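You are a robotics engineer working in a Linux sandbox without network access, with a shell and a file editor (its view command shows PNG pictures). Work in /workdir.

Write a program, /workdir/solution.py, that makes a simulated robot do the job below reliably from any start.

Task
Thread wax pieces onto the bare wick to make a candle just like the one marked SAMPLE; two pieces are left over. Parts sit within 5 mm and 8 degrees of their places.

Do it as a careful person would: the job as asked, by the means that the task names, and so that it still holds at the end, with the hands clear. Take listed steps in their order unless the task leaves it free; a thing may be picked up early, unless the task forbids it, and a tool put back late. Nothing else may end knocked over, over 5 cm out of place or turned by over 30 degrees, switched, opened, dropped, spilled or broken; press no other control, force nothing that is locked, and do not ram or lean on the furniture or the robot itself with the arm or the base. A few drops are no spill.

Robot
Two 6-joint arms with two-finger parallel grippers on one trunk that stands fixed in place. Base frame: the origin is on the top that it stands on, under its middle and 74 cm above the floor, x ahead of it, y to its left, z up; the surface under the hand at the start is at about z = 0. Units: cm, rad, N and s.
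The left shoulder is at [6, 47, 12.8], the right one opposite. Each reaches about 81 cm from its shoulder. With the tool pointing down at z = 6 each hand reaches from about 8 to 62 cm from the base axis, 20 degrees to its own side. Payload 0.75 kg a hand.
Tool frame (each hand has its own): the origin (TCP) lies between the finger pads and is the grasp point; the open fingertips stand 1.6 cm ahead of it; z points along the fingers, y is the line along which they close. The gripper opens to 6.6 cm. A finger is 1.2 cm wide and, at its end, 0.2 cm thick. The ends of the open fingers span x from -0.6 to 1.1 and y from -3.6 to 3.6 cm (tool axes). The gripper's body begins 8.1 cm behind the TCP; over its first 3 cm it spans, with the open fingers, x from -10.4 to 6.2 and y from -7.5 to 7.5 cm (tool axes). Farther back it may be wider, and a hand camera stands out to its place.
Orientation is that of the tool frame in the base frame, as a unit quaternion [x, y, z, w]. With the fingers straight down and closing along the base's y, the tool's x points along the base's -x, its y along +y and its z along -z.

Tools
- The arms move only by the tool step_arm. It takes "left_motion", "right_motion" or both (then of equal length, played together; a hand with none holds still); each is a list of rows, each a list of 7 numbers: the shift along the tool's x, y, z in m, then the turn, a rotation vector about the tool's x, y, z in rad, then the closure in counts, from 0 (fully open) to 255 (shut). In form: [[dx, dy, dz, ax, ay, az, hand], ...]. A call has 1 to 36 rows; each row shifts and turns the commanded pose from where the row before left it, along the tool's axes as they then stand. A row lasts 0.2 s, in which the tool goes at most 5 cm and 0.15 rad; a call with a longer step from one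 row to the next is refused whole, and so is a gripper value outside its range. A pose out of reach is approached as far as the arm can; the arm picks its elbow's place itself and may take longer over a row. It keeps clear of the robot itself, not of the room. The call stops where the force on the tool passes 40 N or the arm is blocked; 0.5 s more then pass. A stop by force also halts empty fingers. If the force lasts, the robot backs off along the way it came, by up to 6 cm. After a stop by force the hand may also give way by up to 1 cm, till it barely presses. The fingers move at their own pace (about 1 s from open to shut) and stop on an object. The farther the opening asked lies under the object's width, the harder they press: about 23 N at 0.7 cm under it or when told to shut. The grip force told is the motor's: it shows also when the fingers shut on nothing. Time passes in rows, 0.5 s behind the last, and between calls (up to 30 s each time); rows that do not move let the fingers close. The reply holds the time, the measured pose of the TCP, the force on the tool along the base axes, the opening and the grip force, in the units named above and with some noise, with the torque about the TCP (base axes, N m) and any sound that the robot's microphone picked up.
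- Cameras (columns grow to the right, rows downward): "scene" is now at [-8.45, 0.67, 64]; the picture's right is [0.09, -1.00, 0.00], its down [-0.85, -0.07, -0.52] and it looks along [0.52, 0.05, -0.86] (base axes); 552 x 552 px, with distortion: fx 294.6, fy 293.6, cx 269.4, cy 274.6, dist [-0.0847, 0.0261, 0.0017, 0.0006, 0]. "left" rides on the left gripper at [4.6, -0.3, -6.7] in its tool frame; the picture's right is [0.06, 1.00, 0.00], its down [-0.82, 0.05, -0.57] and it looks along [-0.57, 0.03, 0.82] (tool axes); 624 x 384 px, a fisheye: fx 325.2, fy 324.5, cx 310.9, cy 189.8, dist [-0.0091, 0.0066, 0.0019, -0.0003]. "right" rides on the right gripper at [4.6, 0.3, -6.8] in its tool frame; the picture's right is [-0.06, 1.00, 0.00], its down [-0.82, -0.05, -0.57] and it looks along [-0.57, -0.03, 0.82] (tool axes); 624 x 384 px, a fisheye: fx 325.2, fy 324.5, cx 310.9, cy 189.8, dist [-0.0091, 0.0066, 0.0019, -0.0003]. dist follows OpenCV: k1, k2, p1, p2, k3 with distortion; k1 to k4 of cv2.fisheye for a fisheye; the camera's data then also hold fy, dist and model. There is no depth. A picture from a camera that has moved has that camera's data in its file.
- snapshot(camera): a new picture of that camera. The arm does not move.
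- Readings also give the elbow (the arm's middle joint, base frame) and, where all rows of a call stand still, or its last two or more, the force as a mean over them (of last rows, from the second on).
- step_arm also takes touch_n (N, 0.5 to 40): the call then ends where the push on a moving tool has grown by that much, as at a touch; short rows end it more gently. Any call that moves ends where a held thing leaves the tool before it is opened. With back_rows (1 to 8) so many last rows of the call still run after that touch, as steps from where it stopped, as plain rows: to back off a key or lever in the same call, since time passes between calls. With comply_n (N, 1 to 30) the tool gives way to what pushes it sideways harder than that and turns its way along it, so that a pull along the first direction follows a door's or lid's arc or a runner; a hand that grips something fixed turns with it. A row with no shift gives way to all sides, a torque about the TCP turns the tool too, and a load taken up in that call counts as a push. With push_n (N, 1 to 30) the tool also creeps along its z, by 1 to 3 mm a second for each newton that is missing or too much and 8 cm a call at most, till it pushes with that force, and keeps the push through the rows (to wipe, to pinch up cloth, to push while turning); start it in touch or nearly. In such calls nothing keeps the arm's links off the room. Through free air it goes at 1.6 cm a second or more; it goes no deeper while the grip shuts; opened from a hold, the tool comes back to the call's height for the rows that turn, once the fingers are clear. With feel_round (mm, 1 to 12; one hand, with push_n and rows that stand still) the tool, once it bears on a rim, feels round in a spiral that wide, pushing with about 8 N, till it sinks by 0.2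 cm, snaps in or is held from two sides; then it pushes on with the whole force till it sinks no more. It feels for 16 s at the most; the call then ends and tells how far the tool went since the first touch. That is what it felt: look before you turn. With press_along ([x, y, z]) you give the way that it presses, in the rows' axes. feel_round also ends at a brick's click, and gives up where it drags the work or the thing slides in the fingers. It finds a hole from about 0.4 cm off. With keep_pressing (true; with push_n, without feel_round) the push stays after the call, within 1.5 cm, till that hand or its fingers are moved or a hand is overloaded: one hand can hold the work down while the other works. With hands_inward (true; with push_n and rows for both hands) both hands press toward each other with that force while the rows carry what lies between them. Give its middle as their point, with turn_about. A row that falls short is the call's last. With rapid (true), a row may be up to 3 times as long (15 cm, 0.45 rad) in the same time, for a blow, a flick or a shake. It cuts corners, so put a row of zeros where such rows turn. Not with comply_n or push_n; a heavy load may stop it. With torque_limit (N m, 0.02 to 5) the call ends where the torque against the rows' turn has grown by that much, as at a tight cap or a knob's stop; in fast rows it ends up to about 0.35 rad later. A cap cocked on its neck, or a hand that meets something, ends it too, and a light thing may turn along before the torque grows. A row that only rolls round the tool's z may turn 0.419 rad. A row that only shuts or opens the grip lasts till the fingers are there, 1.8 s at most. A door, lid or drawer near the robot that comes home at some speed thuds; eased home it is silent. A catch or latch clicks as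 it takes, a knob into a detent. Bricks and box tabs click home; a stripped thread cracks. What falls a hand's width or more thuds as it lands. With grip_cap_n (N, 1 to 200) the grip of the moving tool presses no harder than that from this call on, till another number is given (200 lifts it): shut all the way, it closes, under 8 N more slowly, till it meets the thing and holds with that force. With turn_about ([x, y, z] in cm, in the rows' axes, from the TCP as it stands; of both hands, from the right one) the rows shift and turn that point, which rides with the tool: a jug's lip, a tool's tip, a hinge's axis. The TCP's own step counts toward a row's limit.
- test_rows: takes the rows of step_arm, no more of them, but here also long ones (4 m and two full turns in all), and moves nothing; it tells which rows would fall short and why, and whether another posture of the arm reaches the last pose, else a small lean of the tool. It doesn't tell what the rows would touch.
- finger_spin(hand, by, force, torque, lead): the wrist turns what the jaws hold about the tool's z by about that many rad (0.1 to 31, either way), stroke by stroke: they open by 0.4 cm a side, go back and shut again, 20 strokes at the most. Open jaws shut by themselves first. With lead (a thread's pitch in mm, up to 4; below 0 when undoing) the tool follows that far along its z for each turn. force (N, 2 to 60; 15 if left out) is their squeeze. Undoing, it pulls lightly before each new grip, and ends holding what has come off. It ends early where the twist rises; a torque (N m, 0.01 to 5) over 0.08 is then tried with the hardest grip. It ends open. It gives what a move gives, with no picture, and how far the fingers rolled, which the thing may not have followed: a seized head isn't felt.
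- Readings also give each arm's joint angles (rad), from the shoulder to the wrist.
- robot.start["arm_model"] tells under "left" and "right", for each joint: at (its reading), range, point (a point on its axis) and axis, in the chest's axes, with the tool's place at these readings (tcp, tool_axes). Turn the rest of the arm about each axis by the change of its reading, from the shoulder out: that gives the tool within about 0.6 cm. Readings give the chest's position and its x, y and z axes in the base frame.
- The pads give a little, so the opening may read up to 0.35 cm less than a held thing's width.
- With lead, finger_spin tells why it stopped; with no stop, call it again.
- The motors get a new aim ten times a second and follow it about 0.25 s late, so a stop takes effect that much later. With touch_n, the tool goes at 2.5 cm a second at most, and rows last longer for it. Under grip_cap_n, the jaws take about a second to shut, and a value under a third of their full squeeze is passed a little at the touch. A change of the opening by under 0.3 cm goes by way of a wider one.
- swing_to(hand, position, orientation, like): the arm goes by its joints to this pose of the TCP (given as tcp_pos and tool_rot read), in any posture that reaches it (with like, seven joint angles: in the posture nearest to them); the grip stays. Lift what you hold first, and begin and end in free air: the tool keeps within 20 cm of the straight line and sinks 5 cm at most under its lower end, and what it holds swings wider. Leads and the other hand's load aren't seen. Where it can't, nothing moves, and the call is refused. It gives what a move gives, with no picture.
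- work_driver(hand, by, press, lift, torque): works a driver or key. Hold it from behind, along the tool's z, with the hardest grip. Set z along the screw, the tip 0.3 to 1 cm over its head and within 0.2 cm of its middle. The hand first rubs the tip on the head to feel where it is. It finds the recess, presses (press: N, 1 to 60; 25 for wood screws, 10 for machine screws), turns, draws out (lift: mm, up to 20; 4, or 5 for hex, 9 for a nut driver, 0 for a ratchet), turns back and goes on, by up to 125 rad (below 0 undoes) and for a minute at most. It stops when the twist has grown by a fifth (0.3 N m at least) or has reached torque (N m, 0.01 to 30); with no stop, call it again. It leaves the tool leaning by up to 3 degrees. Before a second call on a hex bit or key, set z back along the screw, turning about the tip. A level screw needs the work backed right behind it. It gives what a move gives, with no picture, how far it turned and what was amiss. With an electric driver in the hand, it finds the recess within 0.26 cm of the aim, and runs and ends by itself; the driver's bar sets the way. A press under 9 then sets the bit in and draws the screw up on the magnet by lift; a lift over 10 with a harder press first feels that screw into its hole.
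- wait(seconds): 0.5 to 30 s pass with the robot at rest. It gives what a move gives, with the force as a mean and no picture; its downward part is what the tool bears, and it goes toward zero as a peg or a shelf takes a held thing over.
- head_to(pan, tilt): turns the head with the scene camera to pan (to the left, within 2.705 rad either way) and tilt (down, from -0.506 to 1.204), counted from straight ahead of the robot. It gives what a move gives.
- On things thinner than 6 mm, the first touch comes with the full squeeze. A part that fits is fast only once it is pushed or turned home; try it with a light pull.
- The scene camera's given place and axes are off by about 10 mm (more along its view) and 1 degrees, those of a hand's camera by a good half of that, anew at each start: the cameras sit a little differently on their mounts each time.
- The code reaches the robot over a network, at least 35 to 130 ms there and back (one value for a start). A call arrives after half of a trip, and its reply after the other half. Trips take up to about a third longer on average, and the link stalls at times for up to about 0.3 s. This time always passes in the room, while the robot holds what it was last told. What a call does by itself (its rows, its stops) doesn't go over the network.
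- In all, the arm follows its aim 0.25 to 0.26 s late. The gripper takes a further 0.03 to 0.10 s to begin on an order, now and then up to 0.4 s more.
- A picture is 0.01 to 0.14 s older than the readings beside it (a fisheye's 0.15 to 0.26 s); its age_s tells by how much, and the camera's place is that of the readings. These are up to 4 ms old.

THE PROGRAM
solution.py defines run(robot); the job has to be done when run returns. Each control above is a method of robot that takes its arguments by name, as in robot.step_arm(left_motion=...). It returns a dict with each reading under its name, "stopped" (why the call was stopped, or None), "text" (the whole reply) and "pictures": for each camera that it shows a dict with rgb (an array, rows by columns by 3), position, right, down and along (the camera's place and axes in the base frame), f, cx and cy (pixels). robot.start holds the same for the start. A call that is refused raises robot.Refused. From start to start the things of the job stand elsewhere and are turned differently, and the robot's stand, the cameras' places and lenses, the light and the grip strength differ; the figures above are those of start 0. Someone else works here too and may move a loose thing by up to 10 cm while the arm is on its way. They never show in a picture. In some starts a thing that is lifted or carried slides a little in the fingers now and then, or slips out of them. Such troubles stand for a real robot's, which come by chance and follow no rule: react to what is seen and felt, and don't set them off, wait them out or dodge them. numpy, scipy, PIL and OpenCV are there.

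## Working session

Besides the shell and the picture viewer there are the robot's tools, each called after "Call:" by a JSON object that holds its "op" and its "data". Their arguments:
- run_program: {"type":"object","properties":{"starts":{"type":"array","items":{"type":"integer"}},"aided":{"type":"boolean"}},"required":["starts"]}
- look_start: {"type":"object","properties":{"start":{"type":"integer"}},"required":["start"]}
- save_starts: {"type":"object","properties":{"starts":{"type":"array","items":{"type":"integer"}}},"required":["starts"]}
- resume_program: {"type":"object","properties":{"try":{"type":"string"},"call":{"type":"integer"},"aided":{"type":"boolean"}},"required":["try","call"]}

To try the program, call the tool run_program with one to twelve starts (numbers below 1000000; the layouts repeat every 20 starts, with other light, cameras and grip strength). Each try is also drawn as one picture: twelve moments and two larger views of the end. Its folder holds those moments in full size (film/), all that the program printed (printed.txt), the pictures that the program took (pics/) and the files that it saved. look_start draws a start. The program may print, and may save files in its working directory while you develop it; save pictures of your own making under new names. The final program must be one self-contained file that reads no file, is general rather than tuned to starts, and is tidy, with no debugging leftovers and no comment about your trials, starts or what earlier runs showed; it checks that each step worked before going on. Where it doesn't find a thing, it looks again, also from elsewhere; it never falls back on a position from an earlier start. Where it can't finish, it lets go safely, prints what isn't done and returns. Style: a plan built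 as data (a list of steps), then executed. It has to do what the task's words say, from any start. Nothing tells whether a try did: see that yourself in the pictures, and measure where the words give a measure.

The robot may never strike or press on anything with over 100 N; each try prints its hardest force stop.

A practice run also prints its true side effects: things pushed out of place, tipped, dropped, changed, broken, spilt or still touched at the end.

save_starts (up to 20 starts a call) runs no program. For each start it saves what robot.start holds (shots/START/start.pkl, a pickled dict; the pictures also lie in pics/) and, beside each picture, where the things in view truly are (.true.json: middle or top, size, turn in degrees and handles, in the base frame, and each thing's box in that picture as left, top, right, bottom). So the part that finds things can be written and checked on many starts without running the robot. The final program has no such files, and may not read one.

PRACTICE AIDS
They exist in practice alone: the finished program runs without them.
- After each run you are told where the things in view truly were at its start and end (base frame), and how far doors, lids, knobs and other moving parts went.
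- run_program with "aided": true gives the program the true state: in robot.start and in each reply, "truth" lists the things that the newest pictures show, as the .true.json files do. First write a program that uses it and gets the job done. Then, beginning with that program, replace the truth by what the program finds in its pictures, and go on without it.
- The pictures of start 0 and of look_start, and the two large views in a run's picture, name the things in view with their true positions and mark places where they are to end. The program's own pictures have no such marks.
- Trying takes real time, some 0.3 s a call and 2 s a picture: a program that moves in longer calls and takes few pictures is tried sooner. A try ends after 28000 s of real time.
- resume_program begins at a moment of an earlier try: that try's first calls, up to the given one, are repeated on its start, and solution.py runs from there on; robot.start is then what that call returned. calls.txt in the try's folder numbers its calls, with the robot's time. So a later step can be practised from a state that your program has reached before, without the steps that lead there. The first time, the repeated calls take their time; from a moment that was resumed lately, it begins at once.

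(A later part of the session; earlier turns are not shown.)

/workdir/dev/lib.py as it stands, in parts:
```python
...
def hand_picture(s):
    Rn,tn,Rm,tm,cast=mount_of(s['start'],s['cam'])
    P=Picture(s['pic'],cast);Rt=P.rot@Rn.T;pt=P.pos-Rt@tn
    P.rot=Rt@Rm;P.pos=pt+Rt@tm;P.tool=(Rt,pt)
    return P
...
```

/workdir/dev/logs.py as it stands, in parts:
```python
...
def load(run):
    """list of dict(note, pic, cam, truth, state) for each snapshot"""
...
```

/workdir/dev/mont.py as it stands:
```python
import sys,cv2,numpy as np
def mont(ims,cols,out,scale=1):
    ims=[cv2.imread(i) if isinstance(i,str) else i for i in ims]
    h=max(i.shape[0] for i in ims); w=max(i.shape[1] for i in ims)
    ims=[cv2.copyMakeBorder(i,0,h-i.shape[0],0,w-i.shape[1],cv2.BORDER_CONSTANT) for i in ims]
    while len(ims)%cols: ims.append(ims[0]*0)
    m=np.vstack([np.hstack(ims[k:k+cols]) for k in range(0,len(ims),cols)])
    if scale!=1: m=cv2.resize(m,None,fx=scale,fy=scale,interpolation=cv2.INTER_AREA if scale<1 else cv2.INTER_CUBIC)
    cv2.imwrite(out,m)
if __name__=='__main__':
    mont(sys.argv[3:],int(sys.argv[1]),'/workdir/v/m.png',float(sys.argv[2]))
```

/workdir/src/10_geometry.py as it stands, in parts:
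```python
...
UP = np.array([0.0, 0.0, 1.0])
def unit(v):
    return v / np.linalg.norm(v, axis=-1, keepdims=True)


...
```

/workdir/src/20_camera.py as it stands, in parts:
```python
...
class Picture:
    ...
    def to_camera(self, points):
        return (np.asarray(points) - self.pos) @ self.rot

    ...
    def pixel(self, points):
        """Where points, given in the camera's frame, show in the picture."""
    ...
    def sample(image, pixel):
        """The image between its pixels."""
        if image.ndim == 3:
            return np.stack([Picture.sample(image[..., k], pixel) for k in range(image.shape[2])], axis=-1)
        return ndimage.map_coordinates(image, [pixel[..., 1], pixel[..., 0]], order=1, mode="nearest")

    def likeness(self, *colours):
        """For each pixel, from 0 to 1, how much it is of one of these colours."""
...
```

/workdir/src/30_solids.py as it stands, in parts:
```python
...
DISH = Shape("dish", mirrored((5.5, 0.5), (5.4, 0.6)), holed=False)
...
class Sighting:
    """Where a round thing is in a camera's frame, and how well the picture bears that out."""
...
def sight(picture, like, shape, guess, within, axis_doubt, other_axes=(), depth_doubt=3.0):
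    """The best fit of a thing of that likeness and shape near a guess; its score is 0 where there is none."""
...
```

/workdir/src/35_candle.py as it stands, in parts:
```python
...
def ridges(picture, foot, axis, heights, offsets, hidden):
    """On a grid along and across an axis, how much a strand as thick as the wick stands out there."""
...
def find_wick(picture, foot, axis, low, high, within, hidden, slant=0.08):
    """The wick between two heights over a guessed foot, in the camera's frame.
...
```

```bash
cd /workdir; cat dev/build.sh dev/rec.py dev/lib.py dev/logs.py dev/show.py dev/e3.py dev/e4.py dev/t15.py dev/t16.py; ls runs; ls runs/008_start*; cat runs/008_start*/notes.txt | cut -c1-260
```

```text
#!/bin/bash
# build.sh [extra run file]: development build with the recorder
cd /workdir
cat src/*.py $1 dev/rec.py > solution.py && python3 -c "import ast;ast.parse(open('solution.py').read())"


import pickle as _pickle, time as _time
np.set_printoptions(suppress=True, linewidth=250, precision=2)
_LOG = []
_TXT = []


def note(*parts):
    text = " ".join("%.2f" % p if isinstance(p, (float, np.floating)) else str(p) for p in parts)
    _TXT.append("%4d %s" % (sum(e[0] != 'note' for e in _LOG) - 1, text))
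    _LOG.append(('note', {'text': text}, None))


class Recorder:
    def __init__(self, robot):
        self._r = robot; self.start = robot.start; self.Refused = robot.Refused; _LOG.clear(); _TXT.clear(); _LOG.append(('start', {}, robot.start))
    def __getattr__(self, name):
        f = getattr(self._r, name)
        def call(**kw):
            r = f(**kw)
            _LOG.append((name, kw, r))
            return r
        return call


_run = run


def run(robot):
    try:
        _run(Recorder(robot))
    except Exception:
        import traceback
        note(traceback.format_exc()); print(traceback.format_exc()[-600:])
    finally:
        _pickle.dump(_LOG, open('log.pkl', 'wb'))
        open('notes.txt', 'w').write("\n".join(_TXT) + "\n")
import glob as _g
for _f in sorted(_g.glob('/workdir/src/*.py')):
    exec(compile(open(_f).read(), _f, 'exec'))
np.set_printoptions(suppress=True,linewidth=200,precision=2)
def shape_of(name):
    if 'dish' in name: return DISH
    return SMALL_DISC if 'orange' in name else {'disc':DISC,'bead':BEAD,'cone':CONE}[name.split()[2]]
def draw(im,P,shape,s,k=1,col=(0,255,0)):
    for p in P.pixel(outline(shape,s.centre,s.axis,60)):
        cv2.circle(im,(int((p[0]+.5)*k),int((p[1]+.5)*k)),1,col,-1)
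    p=P.pixel(s.centre+s.axis*shape.height/2);cv2.circle(im,(int((p[0]+.5)*k),int((p[1]+.5)*k)),2,(0,255,255),-1)
def crop(P,shape,s,size=220,txt='',col=(0,255,0)):
    px=P.pixel(outline(shape,s.centre,s.axis,60));m=px.mean(0);h=np.abs(px-m).max()*1.25;k=size/2/h
    M=np.array([[k,0,size/2-k*m[0]],[0,k,size/2-k*m[1]]])
    im=cv2.warpAffine(P.rgb[:,:,::-1].astype(np.uint8),M,(size,size),flags=cv2.INTER_CUBIC)
    for p in px: cv2.circle(im,tuple((M@[*p,1]).round().astype(int)),1,col,-1)
    cv2.circle(im,tuple((M@[*P.pixel(s.centre+s.axis*shape.height/2),1]).round().astype(int)),2,(0,255,255),-1)
    cv2.putText(im,txt,(2,12),0,.42,(255,255,255))
    return im
_M={}
def mount_of(start,side):
    key=(id(start),side)
    if key not in _M:
        class R: pass
        R.start=start
        a=Arm(R,side);P=Picture(start['pictures'][side])
        Rn=a.rot_at.T@P.rot;tn=a.rot_at.T@(P.pos-a.tcp_at)
        _M[key]=(Rn,tn,*fit_mount(P,Rn,tn)[:2],P.cast)
    return _M[key]
def hand_picture(s):
    Rn,tn,Rm,tm,cast=mount_of(s['start'],s['cam'])
    P=Picture(s['pic'],cast);Rt=P.rot@Rn.T;pt=P.pos-Rt@tn
    P.rot=Rt@Rm;P.pos=pt+Rt@tm;P.tool=(Rt,pt)
    return P
def note(*a): print(*['%.2f'%p if isinstance(p,(float,np.floating)) else p for p in a])
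import pickle,numpy as np,cv2,glob,sys,json
from mont import mont
def load(run):
    """list of dict(note, pic, cam, truth, state) for each snapshot"""
    log=pickle.load(open(f'/workdir/runs/{run}/log.pkl','rb'))
    out=[];note={};state=log[0][2];n=0
    for name,kw,r in log[1:]:
        if name=='note':
            note=kw
            if out and out[-1]['call']==n and 'text' in kw: out[-1]['after'].append(kw['text'].strip())
            continue
        n+=1
        if name=='snapshot':
            out.append(dict(note=note,call=n,after=[],cam=kw['camera'],pic=r['pictures'][kw['camera']],truth={o['name']:o for o in r.get('truth',[])},state=state,start=log[0][2],run=run))
        elif r is not None and 'left_tcp_pos' in r: state=r
    return out
def calls(run): return [e for e in pickle.load(open(f'/workdir/runs/{run}/log.pkl','rb')) if e[0]!='note']
def bgr(s): return np.ascontiguousarray(s['pic']['rgb'][:,:,::-1])
def truth_of(start,cam='scene'):
    T={}
    for f in glob.glob(f'/workdir/shots/{start}/pics/*.true.json'):
        d=json.load(open(f))
        for o in (d if isinstance(d,list) else d.get('things',d.get('truth',[]))): T[o['name']]=o
    return T
from logs import *
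run=sys.argv[1];L={s['call']:s for s in load(run)};ims=[]
for c in sys.argv[4:]:
    im=bgr(L[int(c)]);cv2.putText(im,c+' '+L[int(c)]['cam'],(3,im.shape[0]-6),0,.6,(255,255,255),2);ims.append(im)
mont(ims,int(sys.argv[2]),'/workdir/v/m.png',float(sys.argv[3]))


def run(robot):
    w = Workshop(robot)
    w.survey(); w.find_wick_dish(); w.read_sample()
    for piece in w.wanted[:3]:
        for attempt in range(2):
            try:
                note("==", piece)
                w.survey(); w.reach_for(piece); break
            except Trouble as t:
                note("TROUBLE", t)
        w.take(piece); w.carry(piece); w.thread(piece); w.let_go(piece)
    w.rest()


def run(robot):
    w = Workshop(robot)
    w.survey(); w.find_wick_dish()
    piece = PIECES[0] if robot.start['right_tcp_pos'][0] > 32.4 and robot.start['right_tcp_pos'][0] < 32.55 else Piece('white', BEAD)
    w.survey(); w.reach_for(piece); w.take(piece); w.carry(piece)
    hand = w.grasp.hand; f = forward_of(hand.heading_to(w.dish)); s = np.cross(UP, f)
    for a, b in ((0.35, 0), (0, 0.35), (0, 0.6), (-0.6, 0), (1.0, 0)):
        note("== aim", a, b)
        o = w.align(piece, a * f + b * s)
        try:
            for d in (o.gap + 0.5, 0.7):
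                hand.slide(-d * UP, 0.4)
                r = _LOG[-1][2]
                note("  force", r[hand.side + '_wrist_force'], 'behind', hand.pos - hand.aim_pos)
                w.measure(piece)
        except Trouble as t:
            note("TROUBLE", t)
        hand.slide(3.5 * UP)
    w.thread(piece); w.let_go(piece)
from logs import *; from lib import *
from scipy.optimize import least_squares
ims=[]
for r in ('005_start0','005_start2','005_start8','005_start12'):
    L=load(r)
    for s in [x for x in L if x['note']['what']=='wick'][::2]:
        P=hand_picture(s);T=s['truth'];obs=[]
        for n,o in T.items():
            if n.split()[1]!='wax': continue
            sh=shape_of(n);f=sight(P,P.likeness(n.split()[0]),sh,Sighting(P.to_camera(o['centre']),UP@P.rot),3,.05)
            if f.score>.7 and o['tilt']==0: obs.append((np.r_[o['centre'][:2],o['foot_top_z'][0]+sh.height/2],f.centre))
        D=np.array(T['wick dish']['centre']);d=sight(P,P.likeness('white'),DISH,Sighting(P.to_camera([*D[:2],.6]),UP@P.rot),3,.05)
        if len(obs)<3: continue
        p0,R0=P.pos.copy(),P.rot.copy()
        def res(x):
            P.pos=p0+x[:3];P.rot=turn(x[3:])@R0
            return np.r_[np.concatenate([np.r_[(P.pixel(P.to_camera(a))-P.pixel(b))/.7,(np.linalg.norm(P.to_camera(a))/np.linalg.norm(b)-1)/.02] for a,b in obs]),x[:3]/1,x[3:]/.05,(P.to_base(d.centre)-D)[:2]/.15]
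        x=least_squares(res,np.zeros(6));res(x.x)
        print(r,s['cam'],len(obs),'cost %.1f'%x.cost,'dish',P.to_base(d.centre)-[*D[:2],0],'axis toward cam %.3f'%((P.rot@d.axis)@unit((P.pos-D)*[1,1,0])))
        foot=P.to_camera([*D[:2],0]);up=UP@P.rot;side=unit(np.cross(up,foot))
        h=np.arange(19,-8,-.04);o=np.arange(-2,2,.04)
        st=P.sample(P.rgb,P.pixel(foot+h[:,None,None]*up+o[None,:,None]*side))[:,:,::-1].clip(0,255).astype(np.uint8).copy()
        for z in (17.9,1.85,1.2): cv2.line(st,(0,int((19-z)/.04)),(30,int((19-z)/.04)),(0,0,255))
        fr=unit((P.pos-D)*[1,1,0])
        for z in (0,.6,1.2,1.85):
            ray=P.to_base(P.to_camera(np.r_[D[:2],z]+5.5*fr))-P.pos;k=np.linalg.norm((D-P.pos)[:2])/np.linalg.norm(ray[:2]);zz=P.pos[2]+k*ray[2]
            cv2.line(st,(0,int((19-zz)/.04)),(30,int((19-zz)/.04)),(255,0,0))
        ims.append(st)
mont([np.hstack(ims)],1,'/workdir/v/m.png',1.4)
from logs import *; from lib import *
items=[]
for r in ('005_start0','005_start2','005_start8','005_start12'):
    L=load(r)
    for s in [x for x in L if x['note']['what']=='wick'][::2]:
        P=hand_picture(s);D=np.array(L[0]['truth']['wick dish']['centre'])
        d=sight(P,P.likeness('white'),DISH,Sighting(P.to_camera([*D[:2],.6]),UP@P.rot),3,.05);items.append((P,d))
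for top,bot,h in((5.5,5.5,1.2),(5.5,5.5,1.5),(5.5,5.5,1.8),(5.5,5.3,1.8),(5.5,5.1,1.8),(5.5,4.9,1.8),(5.5,4.6,1.8)):
  for ch in (0,.1,.2):
    sh=Shape('d',((top-ch,h/2),(top,h/2-ch),(bot,-h/2)),False);o=[]
    for P,d in items:
        like=P.likeness('white');f=fit_outline(P,like,sh,Sighting(d.centre,UP@P.rot),.5,(5,3,2,2,2))
        px=P.pixel(outline(sh,f.centre,f.axis));e,m=find_edges(P,like,px,outward(px),2)
        hs=np.arange(-1,19,.05);rs=ridges(P,f.centre+f.axis*h/2,f.axis,hs,np.arange(-.3,.31,.03),np.zeros(like.shape))[0].max(1)
        c=np.cumsum(rs-.55*np.median(rs));lo=hs[np.argmin(c[:60])];hi=hs[np.argmax(c)]
        o.append(((np.sum(m*np.minimum(e**2,1))/m.sum())**.5,(P.rot@f.axis)@unit((P.pos-P.to_base(f.centre))*[1,1,0])*57.3,lo,hi))
    print(top,bot,h,ch,np.mean(o,0),np.std(o,0))
002_start0
005_start0
005_start12
005_start2
005_start8
006_start0
006_start1
007_start0
007_start1
008_start0
008_start1
runs/008_start0:
calls.txt
film
film.png
log.pkl
notes.txt
pics
printed.txt
solution.py

runs/008_start1:
calls.txt
film
film.png
log.pkl
notes.txt
pics
printed.txt
solution.py
   0   travel left [32. 42. 28.] gap 16.97 1
   1   travel right [ 32. -42.  28.] gap 18.70 1
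   3 dishes [47.11 -7.97  1.25] [29.36  5.59  1.25]
   3 survey [29.36  5.59  1.25] [47.11 -7.97  1.25] ['blue disc [10.03  2.65]', 'green disc [10.87 29.  ]', 'green bead [ 20.21 -22.53]', 'orange small disc [31.46 -8.89]', 'pink disc [43.42 35.47]', 'purple bead [ 25.82 -33.79]', 'red cone [23.16 42.53]', 'wh
   3   travel left [22.48 17.78 29.  ] gap 16.58 1
   5   dish 0.91 0.98 [27.91  5.49  0.83] [0.04 0.03 1.  ]
   5   travel right [23.67 -7.21 29.  ] gap 10.80 1
   7   dish 0.89 0.98 [30.71  6.31  1.54] [-0.06 -0.04  1.  ]
   7   travel left [32. 42. 28.] gap 10.80 1
   8   travel right [ 32. -42.  28.] gap 16.76 1
  10 dishes [47.   -7.65  1.25] [29.31  5.9   1.25]
  10 survey [29.31  5.9   1.25] [47.   -7.65  1.25] ['blue disc [9.98 2.96]', 'green disc [10.81 29.32]', 'green bead [ 20.17 -22.22]', 'orange small disc [31.41 -8.58]', 'pink disc [43.37 35.78]', 'purple bead [ 25.77 -33.48]', 'red cone [23.11 42.84]', 'whit
  10   grasp choice left cost 3.14 swing -45.00 lean 25.00
  10   travel left [13.64  7.35 10.48] gap 5.84 1
  12   piece 0.98 0.94 1.00 [9.89 2.46 1.25] [ 0.06 -0.    1.  ]
  12   grasp choice left cost 2.31 swing -44.84 lean 25.00
  14   piece 0.99 0.93 1.00 [10.13  2.5   1.26] [ 0.05 -0.    1.  ]
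  15   come down 0 [ 0.23  0.08 -0.35] lag [ -9.   6.  11.  24.  -2. -16.] [-1  1  1  1 -1 -1]
  16   come down 1 [ 0.01  0.04 -0.15] lag [ -8.   5.   8.  22.   2. -15.] [-1  1  1  1 -1 -1]
  18   piece 0.90 0.91 1.00 [10.42  2.65  1.31] [ 0.05 -0.01  1.  ]
  18   miss 0.54 -0.08 -0.05
  20   come down 0 [-0.03  0.04 -0.14] lag [-8.  4.  5. 19.  5. -9.] [-1  1  1  1 -1 -1]
  22   piece 0.86 0.90 1.00 [10.36  2.67  1.28] [ 0.05 -0.01  1.  ]
  22   miss 0.20 0.12 0.18
  25   held 0.84 0.94 1.00 [0.72 0.   1.08] [-0.42  0.   -0.91] 5.32
  25   travel left [29.49  5.79 23.28] gap 3.88 1
  26   travel right [21.52 -5.74 29.  ] gap 4.51 1
  27 == aim 0.35 0
  28   held 0.88 0.92 1.00 [0.73 0.02 1.07] [-0.43 -0.01 -0.9 ] 5.32
  29   dish 0.89 0.98 [30.56  6.54  1.88] [-0.05 -0.04  1.  ]
  29   measure 0.67 0.63 1.00 wick 0.76 0.70 rough [-0.12  0.12  2.68] aside [-0.21 -0.14] gap 2.85 tilt -0.90 -1.44 -0.00 tip [29.33  5.69 17.96]
  30   come down 0 [ 0.03 -0.03 -0.46] lag [-8.  5.  6.  5. -2. -5.] [-1  1  1  1 -1 -1]
  31   come down 0 [ 0.02 -0.04 -0.05] lag [-10.   4.   5.  10.   0. -11.] [-1  1  1  1 -1 -1]
  32   held 0.89 0.93 1.00 [0.71 0.01 1.09] [-0.43 -0.01 -0.9 ] 5.32
  33   dish 0.91 0.98 [30.58  6.6   1.79] [-0.05 -0.05  1.  ]
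  33   measure 0.45 0.60 1.00 wick 0.75 0.70 rough [ 0.05 -0.14  0.82] aside [ 0.11 -0.44] gap 0.98 tilt -1.65 -0.32 -0.69 tip [29.41  5.66 17.73]
  34   come down 0 [-0.03  0.02  0.06] lag [-10.   5.   7.  12.  -3. -11.] [-1  1  1  1 -1 -1]
  35   held 0.88 0.92 1.00 [0.71 0.01 1.1 ] [-0.43 -0.01 -0.9 ] 5.32
  36   dish 0.85 0.98 [30.56  6.58  1.85] [-0.05 -0.05  1.  ]
  36   measure 0.48 0.60 1.00 wick 0.74 0.69 rough [ 0.04 -0.17  0.68] aside [ 0.18 -0.35] gap 0.74 tilt -2.04 0.11 -0.69 tip [29.38  5.62 17.84]
  37   force [0.4, -5.0, 8.9] behind [-0.06 -0.37  0.98]
  38   held 0.65 0.91 1.00 [ 0.83 -0.04  0.76] [-0.62  0.02 -0.78] 5.27
  39   dish 0.89 0.99 [30.53  6.55  1.9 ] [-0.04 -0.04  1.  ]
  39   measure 0.61 0.61 1.00 wick 0.75 0.67 rough [ 0.08 -0.43  0.02] aside [ 0.14 -0.47] gap 0.02 tilt -12.14 0.70 -0.23 tip [29.34  5.81 18.09]
  40   force [1.4, -4.4, 8.1] behind [-0.   -0.43  1.12]
  41   held 0.41 0.76 1.00 [1.13 0.01 0.45] [-0.91 -0.01 -0.42] 5.31
  42   dish 0.89 0.98 [30.52  6.55  1.96] [-0.05 -0.03  1.  ]
  42   measure 0.60 0.66 1.00 wick 0.77 0.66 rough [ 0.19 -0.2  -0.44] aside [ 0.23 -0.38] gap -0.34 tilt -32.33 -2.68 -0.46 tip [29.03  6.34 18.19]
  43 == aim 0 0.35
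  44   held 0.53 0.71 1.00 [0.79 0.02 0.82] [-0.94 -0.01 -0.34] 5.29
  45   dish 0.94 0.98 [30.57  6.62  1.79] [-0.06 -0.05  1.  ]
  45   measure 0.60 0.63 1.00 wick 0.74 0.71 rough [-0.06  0.54  1.74] aside [-0.16  0.33] gap 1.89 tilt -35.93 -3.23 0.00 tip [29.3   5.83 17.63]
  45 Traceback (most recent call last):
  File "solution.py", line 1327, in run
    _run(Recorder(robot))
    ~~~~^^^^^^^^^^^^^^^^^
  File "solution.py", line 1285, in run
    o = w.align(piece, a * f + b * s)
  File "solution.py", line 1243, in align
    hand.come_down_to(pos + 1.2 * UP, rot, 0, 1)
    ~~~~~~~~~~~~~~~~~^^^^^^^^^^^^^^^^^^^^^^^^^^^
  File "solution.py", line 799, in come_down_to
    raise Trouble(f"the {self.side} arm does not reach that far")
<run_path>.Trouble: the left arm does not reach that far

   0   travel left [32. 42. 28.] gap 18.70 1
   1   travel right [ 32. -42.  28.] gap 18.70 1
   3 dishes [ 42.1  -14.75   1.25] [27.65 -9.21  1.25]
   3 survey [27.65 -9.21  1.25] [ 42.1  -14.75   1.25] ['blue disc [ 27.69 -25.7 ]', 'green disc [23.75 35.24]', 'green bead [ 14.91 -34.65]', 'orange small disc [ 39.97 -38.04]', 'pink disc [39.41  8.56]', 'purple bead [ 14.91 -21.98]', 'red cone [18.56 20.63
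   3   travel left [22.61  3.85 29.  ] gap 16.58 1
   5   dish 0.99 1.00 [27.92 -8.74  0.96] [-0.02 -0.05  1.  ]
   5   travel right [ 20.69 -21.36  29.  ] gap 10.98 1
   7   dish 0.89 1.00 [27.33 -7.31  1.24] [-0.04 -0.01  1.  ]
   7   travel left [32. 42. 28.] gap 10.98 1
   8   travel right [ 32. -42.  28.] gap 17.14 1
  10 dishes [ 42.06 -13.56   1.25] [27.62 -8.03  1.25]
  10 survey [27.62 -8.03  1.25] [ 42.06 -13.56   1.25] ['blue disc [ 27.66 -24.52]', 'green disc [23.73 36.42]', 'green bead [ 14.88 -33.46]', 'orange small disc [ 39.95 -36.85]', 'pink disc [39.39  9.74]', 'purple bead [ 14.89 -20.8 ]', 'red cone [18.54 21.81
  10   grasp choice right cost 3.94 swing 45.00 lean 35.00
  10   travel right [ 13.79 -10.85  10.38] gap 3.82 1
  12   piece 1.00 0.98 1.00 [ 8.12 -4.19  0.79] [-0.08 -0.02  1.  ]
  12   grasp choice right cost 2.91 swing 45.43 lean 35.00
  14   piece 0.95 0.98 1.00 [ 8.11 -4.16  0.94] [-0.07 -0.01  1.  ]
  15   come down 0 [ 0.33 -0.24 -0.65] lag [ -2.  -1.   9.  21.  -5. -13.] [-1  1  1  1 -1 -1]
  16   come down 1 [-0.03 -0.03 -0.  ] lag [-2. -1.  8. 19. -5. -7.] [-1  1  1  1 -1 -1]
  18   piece 0.65 0.97 1.00 [ 8.1  -4.1   1.01] [-0.07 -0.    1.  ]
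  18   miss -0.19 -0.22 -0.11
  21   held 0.79 0.97 1.00 [ 0.13 -0.    1.13] [-0.57 -0.01 -0.82] 4.23
  21   travel right [27.27 -8.53 23.33] gap 3.24 1
  22   travel left [20.32  3.91 29.  ] gap 4.46 1
  23 == aim 0.35 0
  24   held 0.84 0.98 1.00 [ 0.13 -0.01  1.14] [-0.56  0.01 -0.83] 4.23
  25   dish 0.85 0.98 [27.8  -8.51  1.11] [-0.05  0.03  1.  ]
  25   measure 0.36 0.69 1.00 wick 0.67 0.74 rough [-0.21 -0.72  3.14] aside [-0.05 -0.65] gap 3.14 tilt 0.97 1.46 0.23 tip [27.71 -7.46 17.76]
  26   come down 0 [ 0.29 -0.07 -0.79] lag [-7. -2.  4. 13. -1. -8.] [-1  1  1 -1 -1  1]
  27   come down 0 [0.   0.02 0.03] lag [-5. -2.  4.  6. -1.  4.] [-1  1  1 -1 -1  1]
  28   held 0.90 0.98 1.00 [ 0.13 -0.01  1.15] [-0.56  0.01 -0.83] 4.23
  29   dish 0.99 1.00 [27.97 -8.88  1.02] [-0.01 -0.05  1.  ]
  29   measure 0.46 0.80 1.00 wick 0.68 0.66 rough [0.24 0.77 0.02] aside [0.46 0.43] gap -0.26 tilt -0.91 -0.65 0.23 tip [27.58 -7.65 18.73]
  30   come down 0 [-0.18 -0.07  0.14] lag [-6.  2.  4.  3. -5.  7.] [-1  1  1 -1 -1  1]
  31   come down 1 [-0.04 -0.01 -0.03] lag [-7.  2.  3.  5. -6.  0.] [-1  1  1 -1 -1  1]
  32   held 0.83 0.98 1.00 [ 0.13 -0.01  1.15] [-0.57  0.02 -0.82] 4.23
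  33   dish 0.88 0.98 [27.82 -8.6   0.97] [-0.06  0.04  1.  ]
  33   measure 0.42 0.73 1.00 wick 0.66 0.65 rough [ 0.4  -0.5   1.66] aside [0.22 0.15] gap 2.09 tilt 0.89 -0.64 0.46 tip [27.63 -7.56 17.29]
  34   come down 0 [0.11 0.   0.1 ] lag [-7.  1.  6. 10. -7. -2.] [-1  1  1 -1 -1  1]
  35   come down 1 [ 0.18 -0.01  0.06] lag [-4.  1.  8.  7. -6.  3.] [-1  1  1 -1 -1  1]
  36   come down 2 [-0.14 -0.04  0.01] lag [-5.  3.  5.  6. -7.  6.] [-1  1  1 -1 -1  1]
  37   held 0.89 0.98 1.00 [ 0.13 -0.01  1.14] [-0.56  0.02 -0.83] 4.23
  38   dish 0.86 0.98 [27.83 -8.52  1.12] [-0.05  0.04  1.  ]
  38   measure 0.33 0.71 1.00 wick 0.73 0.66 rough [-0.01  0.17  0.42] aside [0.17 0.18] gap 0.36 tilt 1.07 -1.29 0.69 tip [27.62 -7.53 17.53]
  39   force [-0.7, -0.1, 3.7] behind [-0.09  0.13  0.27]
  40   held 0.90 0.98 1.00 [ 0.13 -0.01  1.15] [-0.56  0.02 -0.83] 4.23
  41   dish 0.88 0.98 [27.82 -8.45  1.28] [-0.03  0.04  1.  ]
  41   measure 0.43 0.73 1.00 wick 0.70 0.67 rough [-0.23  0.04 -0.64] aside [0.   0.06] gap -0.71 tilt 1.42 -0.84 0.92 tip [27.83 -7.35 17.73]
  42   force [-0.3, 0.0, 3.8] behind [-0.15  0.04  0.23]
  43   held 0.88 0.97 1.00 [ 0.13 -0.01  1.14] [-0.56  0.02 -0.83] 4.23
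  44   dish 0.89 0.98 [27.83 -8.48  1.22] [-0.03  0.03  1.  ]
  44   measure 0.47 0.74 1.00 wick 0.69 0.72 rough [-0.11 -0.18 -1.46] aside [0.02 0.09] gap -1.33 tilt 1.40 -0.93 1.15 tip [27.77 -7.47 17.62]
  45 == aim 0 0.35
  46   held 0.89 0.98 1.00 [ 0.13 -0.01  1.14] [-0.56  0.02 -0.83] 4.23
  47   dish 0.91 0.98 [27.84 -8.52  1.11] [-0.06  0.03  1.  ]
  47   measure 0.55 0.70 1.00 wick 0.72 0.71 rough [ 0.01 -0.28  0.63] aside [ 0.05 -0.11] gap 0.72 tilt 2.34 -1.42 0.46 tip [27.62 -7.5  17.48]
  48   come down 0 [ 0.39 -0.21 -0.65] lag [ 0.  1.  5.  1. -5. 12.] [-1  1  1 -1 -1  1]
  49   come down 0 [-0.23 -0.07  0.01] lag [-4.  4.  2.  5. -7.  7.] [-1  1  1 -1 -1  1]
  50   come down 1 [ 0.05  0.08 -0.03] lag [-3.  3.  3.  5. -5.  6.] [-1  1  1 -1 -1  1]
  51   held 0.85 0.98 1.00 [ 0.13 -0.01  1.14] [-0.56  0.01 -0.83] 4.23
  52   dish 0.86 0.98 [27.84 -8.53  1.08] [-0.05  0.04  1.  ]
  52   measure 0.34 0.70 1.00 wick 0.72 0.71 rough [-0.39  0.08  0.5 ] aside [-0.19  0.23] gap 0.53 tilt 2.26 -1.58 0.92 tip [27.6  -7.55 17.54]
  53   force [1.2, 0.7, 3.4] behind [-0.06 -0.06  0.21]
  54   held 0.85 0.98 1.00 [ 0.13 -0.01  1.14] [-0.56  0.01 -0.83] 4.23
  55   dish 0.90 0.98 [27.82 -8.47  1.18] [-0.04  0.03  1.  ]
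  55   measure 0.49 0.72 1.00 wick 0.70 0.73 rough [-0.38 -0.05 -0.57] aside [-0.12  0.07] gap -0.59 tilt 1.41 -1.64 1.15 tip [27.63 -7.47 17.69]
  56   force [1.2, 1.1, 3.5] behind [-0.05 -0.03  0.25]
  57   held 0.82 0.98 1.00 [ 0.13 -0.01  1.14] [-0.56  0.02 -0.83] 4.23
  58   dish 0.86 0.98 [27.82 -8.48  1.17] [-0.04  0.03  1.  ]
  58   measure 0.47 0.74 1.00 wick 0.72 0.76 rough [-0.21 -0.1  -1.26] aside [-0.08  0.16] gap -1.13 tilt 1.52 -1.36 1.15 tip [27.58 -7.54 17.55]
  59 == aim 0 0.60
  60   held 0.88 0.98 1.00 [ 0.13 -0.01  1.14] [-0.56  0.02 -0.83] 4.22
  61   dish 0.89 0.98 [27.8  -8.46  1.2 ] [-0.04  0.03  1.  ]
  61   measure 0.40 0.70 1.00 wick 0.71 0.72 rough [-0.55 -0.28  0.75] aside [-0.18 -0.23] gap 0.65 tilt 3.17 -1.49 1.15 tip [27.6  -7.43 17.83]
  62   come down 0 [ 0.27 -0.19 -0.71] lag [-2.  2.  3. -2. -6.  3.] [-1  1  1 -1 -1 -1]
  63   come down 0 [ 0.07 -0.13 -0.04] lag [-2.  4. -1.  6. -3.  2.] [-1  1  1 -1 -1 -1]
  64   come down 1 [-0.21  0.08  0.03] lag [-6.  4. -1.  9. -3. -2.] [-1  1  1 -1 -1 -1]
  65   come down 2 [-0.01  0.04  0.02] lag [-5.  4.  0.  2. -4.  2.] [-1  1  1 -1 -1 -1]
  66   held 0.84 0.97 1.00 [ 0.13 -0.01  1.15] [-0.56  0.02 -0.83] 4.22
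  67   dish 0.88 0.98 [27.82 -8.51  1.14] [-0.04  0.04  1.  ]
  67   measure 0.43 0.71 1.00 wick 0.71 0.72 rough [-0.6   0.13  0.81] aside [-0.4   0.45] gap 0.95 tilt 2.35 -1.54 1.15 tip [27.61 -7.59 17.59]
  68   come down 0 [0.01 0.01 0.1 ] lag [-4.  3.  4. -1. -9.  4.] [-1  1  1 -1 -1 -1]
  69   held 0.89 0.98 1.00 [ 0.13 -0.01  1.15] [-0.56  0.02 -0.83] 4.22
  70   dish 0.89 0.98 [27.81 -8.47  1.18] [-0.04  0.03  1.  ]
  70   measure 0.44 0.70 1.00 wick 0.71 0.74 rough [-0.76  0.02  0.64] aside [-0.4  0.2] gap 0.63 tilt 2.20 -1.03 1.37 tip [27.61 -7.57 17.7 ]
  71   force [-0.3, 1.6, 3.7] behind [ 0.06 -0.06  0.18]
  72   held 0.88 0.98 1.00 [ 0.13 -0.01  1.14] [-0.56  0.02 -0.83] 4.22
  73   dish 0.91 0.98 [27.81 -8.48  1.19] [-0.03  0.03  1.  ]
  73   measure 0.52 0.70 1.00 wick 0.70 0.74 rough [-0.45 -0.19 -0.63] aside [-0.16  0.04] gap -0.59 tilt 1.43 -1.61 1.37 tip [27.59 -7.51 17.72]
  74   force [1.1, 1.8, 2.2] behind [ 0.06 -0.07  0.21]
  75   held 0.88 0.98 1.00 [ 0.13 -0.01  1.14] [-0.56  0.02 -0.83] 4.22
  76   dish 0.90 0.98 [27.82 -8.48  1.17] [-0.04  0.04  1.  ]
  76   measure 0.49 0.74 1.00 wick 0.70 0.74 rough [-0.35 -0.26 -1.23] aside [-0.15  0.05] gap -1.09 tilt 1.72 -1.43 1.37 tip [27.59 -7.51 17.54]
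  77 == aim -0.60 0
  78   held 0.88 0.98 1.00 [ 0.13 -0.01  1.14] [-0.56  0.02 -0.83] 4.22
  79   dish 0.86 0.98 [27.79 -8.46  1.23] [-0.04  0.03  1.  ]
  79   measure 0.40 0.71 1.00 wick 0.70 0.74 rough [-0.61 -0.29  0.7 ] aside [-0.26 -0.21] gap 0.63 tilt 2.98 -0.77 1.15 tip [27.63 -7.49 17.79]
  80   come down 0 [ 0.11 -0.2  -0.71] lag [-8.  4.  0. 10. -5. -9.] [-1  1  1 -1 -1 -1]
  81   come down 0 [ 0.13 -0.04 -0.01] lag [-4.  4. -0.  2. -3. -1.] [-1  1  1 -1 -1 -1]
  82   come down 1 [0.03 0.04 0.1 ] lag [-3.  4.  2. -1. -4.  2.] [-1  1  1 -1 -1 -1]
  83   held 0.86 0.98 1.00 [ 0.13 -0.01  1.14] [-0.56  0.02 -0.83] 4.22
  84   dish 0.86 0.98 [27.82 -8.51  1.12] [-0.05  0.04  1.  ]
  84   measure 0.44 0.72 1.00 wick 0.71 0.65 rough [-0.25 -0.71  0.84] aside [-0.14 -0.51] gap 0.93 tilt 1.11 -1.40 0.69 tip [27.61 -7.49 17.61]
  85   come down 0 [ 0.01  0.   -0.01] lag [-2.  3.  2. -2. -4.  4.] [-1  1  1 -1 -1 -1]
  86   held 0.86 0.98 1.00 [ 0.13 -0.01  1.14] [-0.56  0.02 -0.83] 4.22
  87   dish 0.88 0.98 [27.82 -8.53  1.12] [-0.05  0.04  1.  ]
  87   measure 0.46 0.73 1.00 wick 0.70 0.69 rough [-0.34 -0.76  0.68] aside [-0.21 -0.59] gap 0.74 tilt 1.07 -0.73 0.69 tip [27.61 -7.52 17.54]
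  88   force [1.0, 1.9, 10.6] behind [0.03 0.35 1.24]
  89   held 0.85 0.98 1.00 [ 0.13 -0.01  1.14] [-0.56  0.01 -0.83] 4.22
  90   dish 0.86 0.98 [27.82 -8.49  1.22] [-0.04  0.05  1.  ]
  90   measure 0.44 0.72 1.00 wick 0.69 0.67 rough [-0.51 -0.55  0.46] aside [-0.18 -0.62] gap 0.30 tilt 0.26 -1.29 0.92 tip [27.79 -7.09 17.77]
  91   force [-1.4, 1.0, 15.1] behind [0.06 0.46 1.9 ]
  92   held 0.88 0.98 1.00 [ 0.13 -0.01  1.15] [-0.56  0.01 -0.83] 4.22
  93   dish 0.99 1.00 [27.98 -8.78  1.21] [ 0.   -0.03  1.  ]
  93   measure 0.43 0.79 1.00 wick 0.67 0.69 rough [-0.41  0.05 -0.59] aside [-0.11 -0.45] gap -1.01 tilt -3.46 -1.71 0.23 tip [27.77 -7.11 19.02]
  94 == aim 1.00 0
  95   held 0.86 0.98 1.00 [ 0.13 -0.01  1.14] [-0.56  0.03 -0.83] 4.22
  96   dish 0.85 0.98 [27.81 -8.48  1.16] [-0.04  0.03  1.  ]
  96   measure 0.48 0.76 1.00 wick 0.71 0.72 rough [ 0.05 -1.72  0.06] aside [-0.14 -0.9 ] gap 0.61 tilt 2.08 -0.44 0.92 tip [27.6  -7.44 17.67]
  97   come down 0 [ 0.25 -0.12 -0.7 ] lag [-5. -1.  7.  4. -9. -0.] [-1  1  1 -1 -1 -1]
  98   come down 0 [ 0.03 -0.08 -0.12] lag [-4.  0.  2.  6. -4. -1.] [-1  1  1 -1 -1 -1]
  99   come down 1 [-0.05 -0.06  0.14] lag [-4.  3.  2.  5. -6.  1.] [-1  1  1 -1 -1 -1]
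 100   come down 2 [ 0.   -0.03 -0.02] lag [-3.  4.  1.  2. -5.  3.] [-1  1  1 -1 -1 -1]
 101   held 0.85 0.97 1.00 [ 0.13 -0.01  1.14] [-0.56  0.02 -0.83] 4.22
 102   dish 0.89 0.98 [27.82 -8.46  1.17] [-0.04  0.03  1.  ]
 102   measure 0.47 0.69 1.00 wick 0.73 0.68 rough [0.24 0.68 0.61] aside [0.47 0.93] gap 0.67 tilt 1.65 -0.94 1.15 tip [27.71 -7.58 17.6 ]
 103   force [-0.4, 1.6, 12.2] behind [0.01 0.36 1.15]
 104   held 0.90 0.97 1.00 [ 0.13 -0.01  1.14] [-0.57  0.02 -0.82] 4.23
 105   dish 0.99 1.00 [27.99 -8.75  1.2 ] [-0.   -0.04  1.  ]
 105   measure 0.60 0.76 1.00 wick 0.65 0.66 rough [ 0.31  1.81 -0.28] aside [0.64 1.22] gap -0.78 tilt -1.82 -1.33 0.23 tip [27.72 -7.44 18.9 ]
 106   force [-1.0, 0.3, 13.1] behind [0.04 0.33 1.52]
 107   held 0.78 0.96 0.25 [0.14 0.   1.02] [-0.72  0.01 -0.69] 4.24
 108   dish 0.88 0.98 [27.85 -8.5   1.09] [-0.05  0.04  1.  ]
 108   measure 0.49 0.74 1.00 wick 0.72 0.63 rough [ 0.97  0.34 -0.11] aside [0.69 1.29] gap 0.60 tilt 9.73 -2.64 0.92 tip [27.57 -7.76 17.27]
 110   held 0.82 0.97 0.22 [ 0.12 -0.01  1.06] [-0.72  0.01 -0.69] 4.24
 111   dish 0.88 0.98 [27.83 -8.45  1.17] [-0.05  0.03  1.  ]
 111   measure 0.43 0.67 1.00 wick 0.73 0.66 rough [0.03 0.35 1.27] aside [0.34 0.35] gap 1.15 tilt 13.64 -1.08 0.92 tip [27.71 -7.58 17.55]
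 112   come down 0 [ 0.2  -0.32 -0.79] lag [ -1.   4.   1.  -3. -10.  12.] [-1  1  1 -1 -1  1]
 113   come down 0 [-0.06  0.04  0.09] lag [-2.  5. -0. -3. -7. 13.] [-1  1  1 -1 -1  1]
 114   held 0.77 0.97 0.49 [ 0.11 -0.01  1.06] [-0.72  0.03 -0.7 ] 4.24
 115   dish 0.89 0.98 [27.83 -8.45  1.16] [-0.04  0.03  1.  ]
 115   measure 0.42 0.76 1.00 wick 0.74 0.73 rough [-0.04 -0.11  0.6 ] aside [ 0.22 -0.05] gap 0.54 tilt 0.51 -0.74 0.92 tip [27.56 -7.52 17.77]
 116   come down 0 [ 0.02  0.07 -0.04] lag [-3.  3.  1.  2. -6.  6.] [-1  1  1 -1 -1  1]
 117   held 0.43 0.91 0.00 [ 0.01 -0.05  0.64] [-0.56  0.01 -0.83] 4.24
 118   dish 0.90 0.98 [27.83 -8.45  1.17] [-0.04  0.03  1.  ]
 118   measure 0.29 0.81 1.00 wick 0.74 0.69 rough [0.09 0.27 0.62] aside [0.35 0.36] gap 0.57 tilt -8.15 -2.71 0.92 tip [27.37 -7.85 18.23]
 119   come down 0 [ 0.04  0.06 -0.08] lag [-4.  2.  0.  6. -3.  5.] [-1  1  1 -1 -1  1]
 120   held 0.78 0.97 0.39 [0.14 0.   1.03] [-0.72  0.01 -0.69] 4.24
 121   dish 0.90 0.98 [27.83 -8.45  1.17] [-0.04  0.03  1.  ]
 121   measure 0.40 0.74 1.00 wick 0.74 0.66 rough [-0.38 -0.62  0.5 ] aside [-0.2  -0.43] gap 0.56 tilt 11.01 -0.41 0.92 tip [27.61 -7.51 17.83]
 122   come down 0 [-0.04  0.    0.06] lag [-4.  3.  0.  0. -3.  4.] [-1  1  1 -1 -1  1]
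 123   held 0.74 0.96 0.48 [ 0.11 -0.    1.07] [-0.72  0.03 -0.7 ] 4.24
 124   dish 0.90 0.98 [27.83 -8.43  1.19] [-0.04  0.03  1.  ]
 124   measure 0.47 0.77 1.00 wick 0.75 0.71 rough [-0.11 -0.24  0.64] aside [ 0.14 -0.1 ] gap 0.63 tilt 1.66 -1.27 0.92 tip [27.62 -7.44 17.87]
 126   held 0.76 0.96 0.48 [ 0.11 -0.    1.06] [-0.72  0.02 -0.7 ] 4.24
 127   dish 0.90 0.98 [27.85 -8.47  1.16] [-0.04  0.03  1.  ]
 127   measure 0.57 0.78 1.00 wick 0.70 0.71 rough [ 0.03 -0.37 -0.76] aside [ 0.11 -0.1 ] gap -0.61 tilt 0.57 -2.94 0.92 tip [27.61 -7.44 17.64]
 127 Traceback (most recent call last):
  File "solution.py", line 1327, in run
    _run(Recorder(robot))
    ~~~~^^^^^^^^^^^^^^^^^
  File "solution.py", line 1295, in run
    w.thread(piece); w.let_go(piece)
    ~~~~~~~~^^^^^^^
  File "solution.py", line 1262, in thread
    hand.slide(-max(depth + offset.gap, 0) * UP, 1.0)
    ~~~~~~~~~~^^^^^^^^^^^^^^^^^^^^^^^^^^^^^^^^^^^^^^^
  File "solution.py", line 790, in slide
    self.go_straight(self.aim_pos + shift, self.aim_rot, step)
    ~~~~~~~~~~~~~~~~^^^^^^^^^^^^^^^^^^^^^^^^^^^^^^^^^^^^^^^^^^
  File "solution.py", line 785, in go_straight
    raise Trouble(f"the {self.side} arm does not reach that far")
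<run_path>.Trouble: the right arm does not reach that far
```

```bash
cd /workdir/dev; python3 show.py 008_start1 2 1.2 28 29 32 33 36 41
```

```text
Traceback (most recent call last):
  File "/workdir/dev/show.py", line 4, in <module>
    im=bgr(L[int(c)]);cv2.putText(im,c+' '+L[int(c)]['cam'],(3,im.shape[0]-6),0,.6,(255,255,255),2);ims.append(im)
           ~^^^^^^^^
KeyError: 36
```

View /workdir/v/m.png

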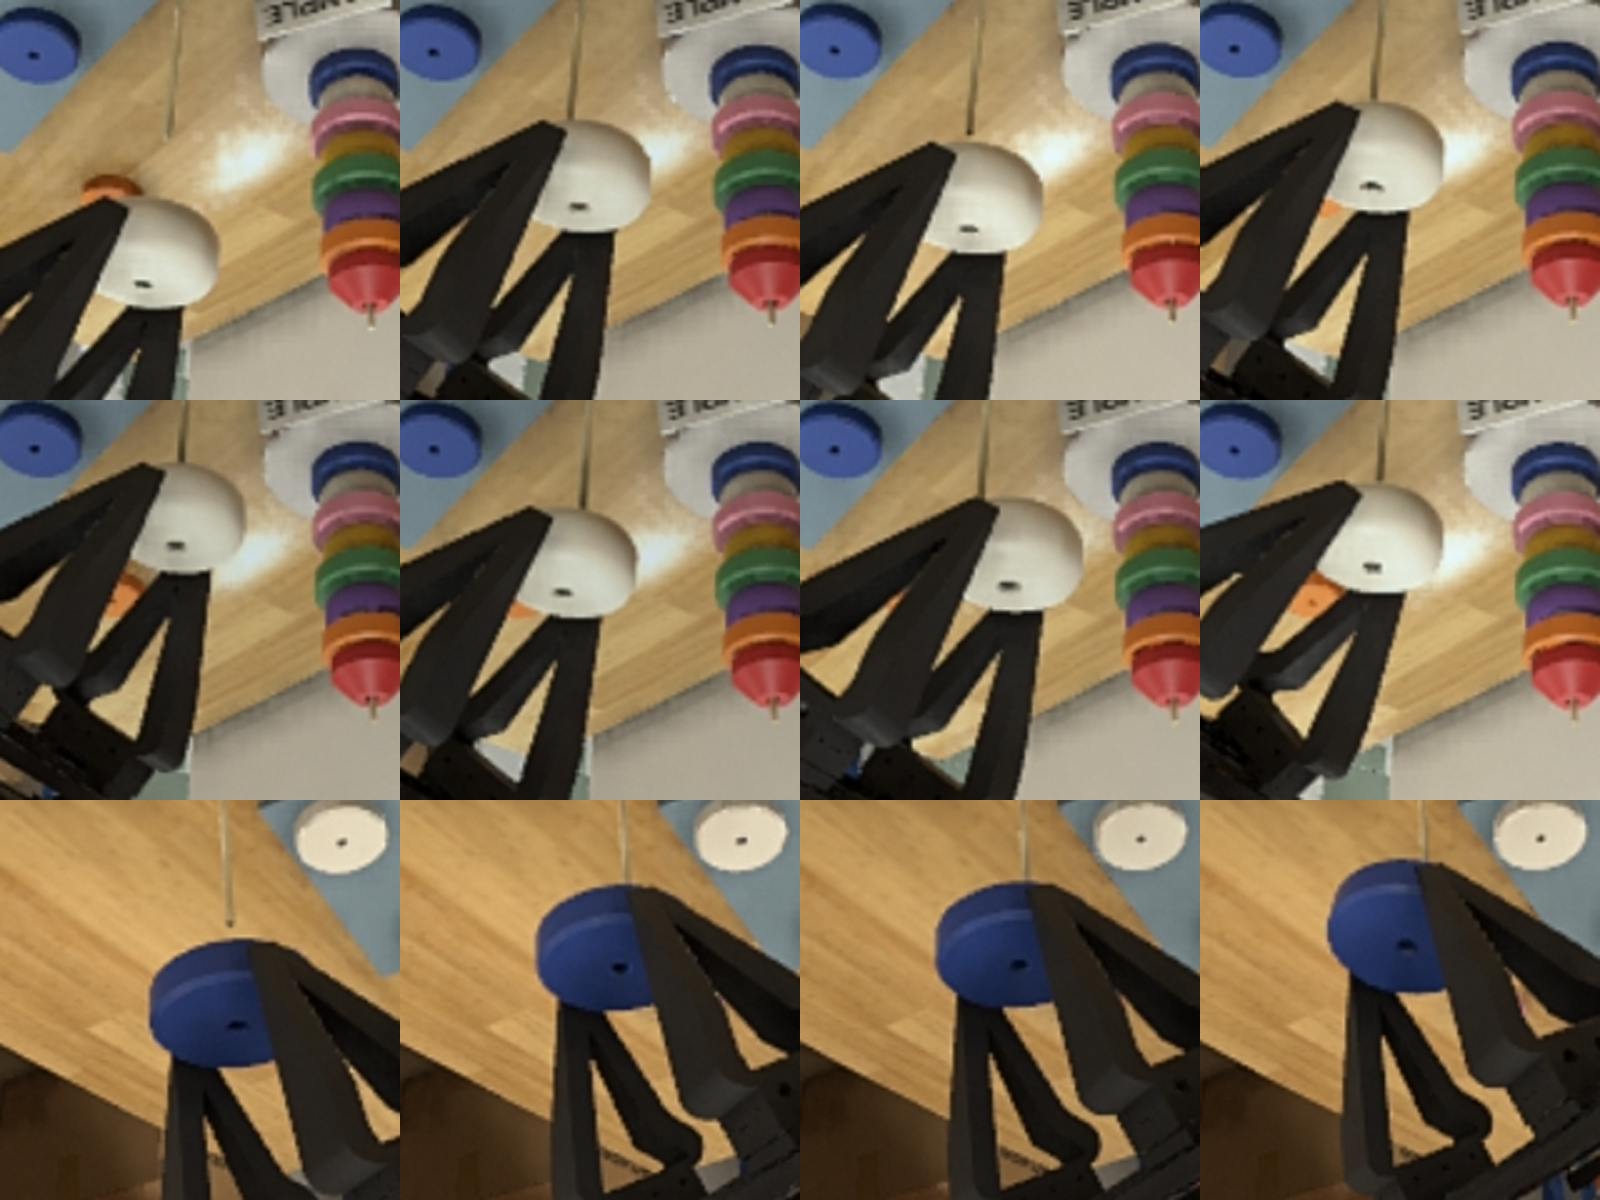

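```bash
cd /workdir/dev; cat > t17.py <<'E'
from logs import *; from lib import *
ims=[]
def cases():
    for r in ('005_start0','005_start2','005_start8','005_start12'):
        L=load(r)
        for s in [x for x in L if x['note'].get('what')=='wick'][::2]:
            yield r,s,np.array(L[0]['truth']['wick dish']['centre'])
    for r in ('006_start0','006_start1','007_start0','007_start1','008_start0','008_start1'):
        L=load(r);D=np.array(L[0]['truth']['wick dish']['centre'])
        k=[s for s in L if s['after'] and s['after'][0].startswith('dish ')]
        for s in k[:3]: yield r,s,D
for r,s,D in cases():
    P=hand_picture(s)
    d=sight(P,P.likeness('white'),DISH,Sighting(P.to_camera([*D[:2],1.25]),UP@P.rot),4,.05)
    up=UP@P.rot
    n,q=find_wick(P,d.centre,up,1,14,1.5,np.zeros(P.light.shape),.12)
    axis=unit(up-n*(n@up));foot=d.centre-n*(n@d.centre)
    h=np.arange(21,11,-.03);o=np.arange(-1,1,.03)
    st=P.sample(P.rgb,P.pixel(foot+h[:,None,None]*axis+o[None,:,None]*n))[:,:,::-1].clip(0,255).astype(np.uint8).copy()
    rs=ridges(P,foot,axis,h,np.arange(-.06,.07,.03),np.zeros(P.light.shape))[0].max(1)
    g=np.zeros((len(h),30,3),np.uint8)
    for i,v in enumerate(rs): g[i,:int(v*30)]=255
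    cv2.line(st,(0,int(4/.03)),(10,int(4/.03)),(0,0,255))
    ims.append(np.hstack([st,g]));print(r,s['call'],'%.2f %.2f off %.2f'%(d.score,q,n@d.centre))
mont(ims,13,'/workdir/v/m.png',1.3)
E
python3 t17.py
```

```text
005_start0 36 0.92 0.73 off -0.03
005_start0 61 0.91 0.70 off 0.00
005_start2 30 0.93 0.89 off -0.01
005_start2 61 0.88 0.86 off 0.02
005_start8 40 0.90 0.74 off -0.02
005_start8 60 0.84 0.78 off -0.00
005_start12 30 0.87 0.80 off -0.06
005_start12 60 0.90 0.75 off -0.02
006_start0 5 0.92 0.77 off -0.04
006_start0 35 0.94 0.83 off -0.01
006_start0 40 0.94 0.84 off 0.00
006_start1 5 0.95 0.81 off -0.02
006_start1 27 0.93 0.68 off 0.00
006_start1 31 0.92 0.72 off -0.02
007_start0 5 0.92 0.75 off 0.01
007_start0 7 0.92 0.76 off 0.02
007_start0 29 0.93 0.83 off -0.02
007_start1 5 0.88 0.82 off 0.01
007_start1 7 0.94 0.82 off -0.02
007_start1 25 0.91 0.64 off -0.02
008_start0 5 0.89 0.74 off -0.04
008_start0 7 0.87 0.80 off 0.03
008_start0 29 0.87 0.85 off -0.04
008_start1 5 0.99 0.74 off 0.01
008_start1 7 0.88 0.85 off -0.03
008_start1 25 0.84 0.67 off -0.01
```

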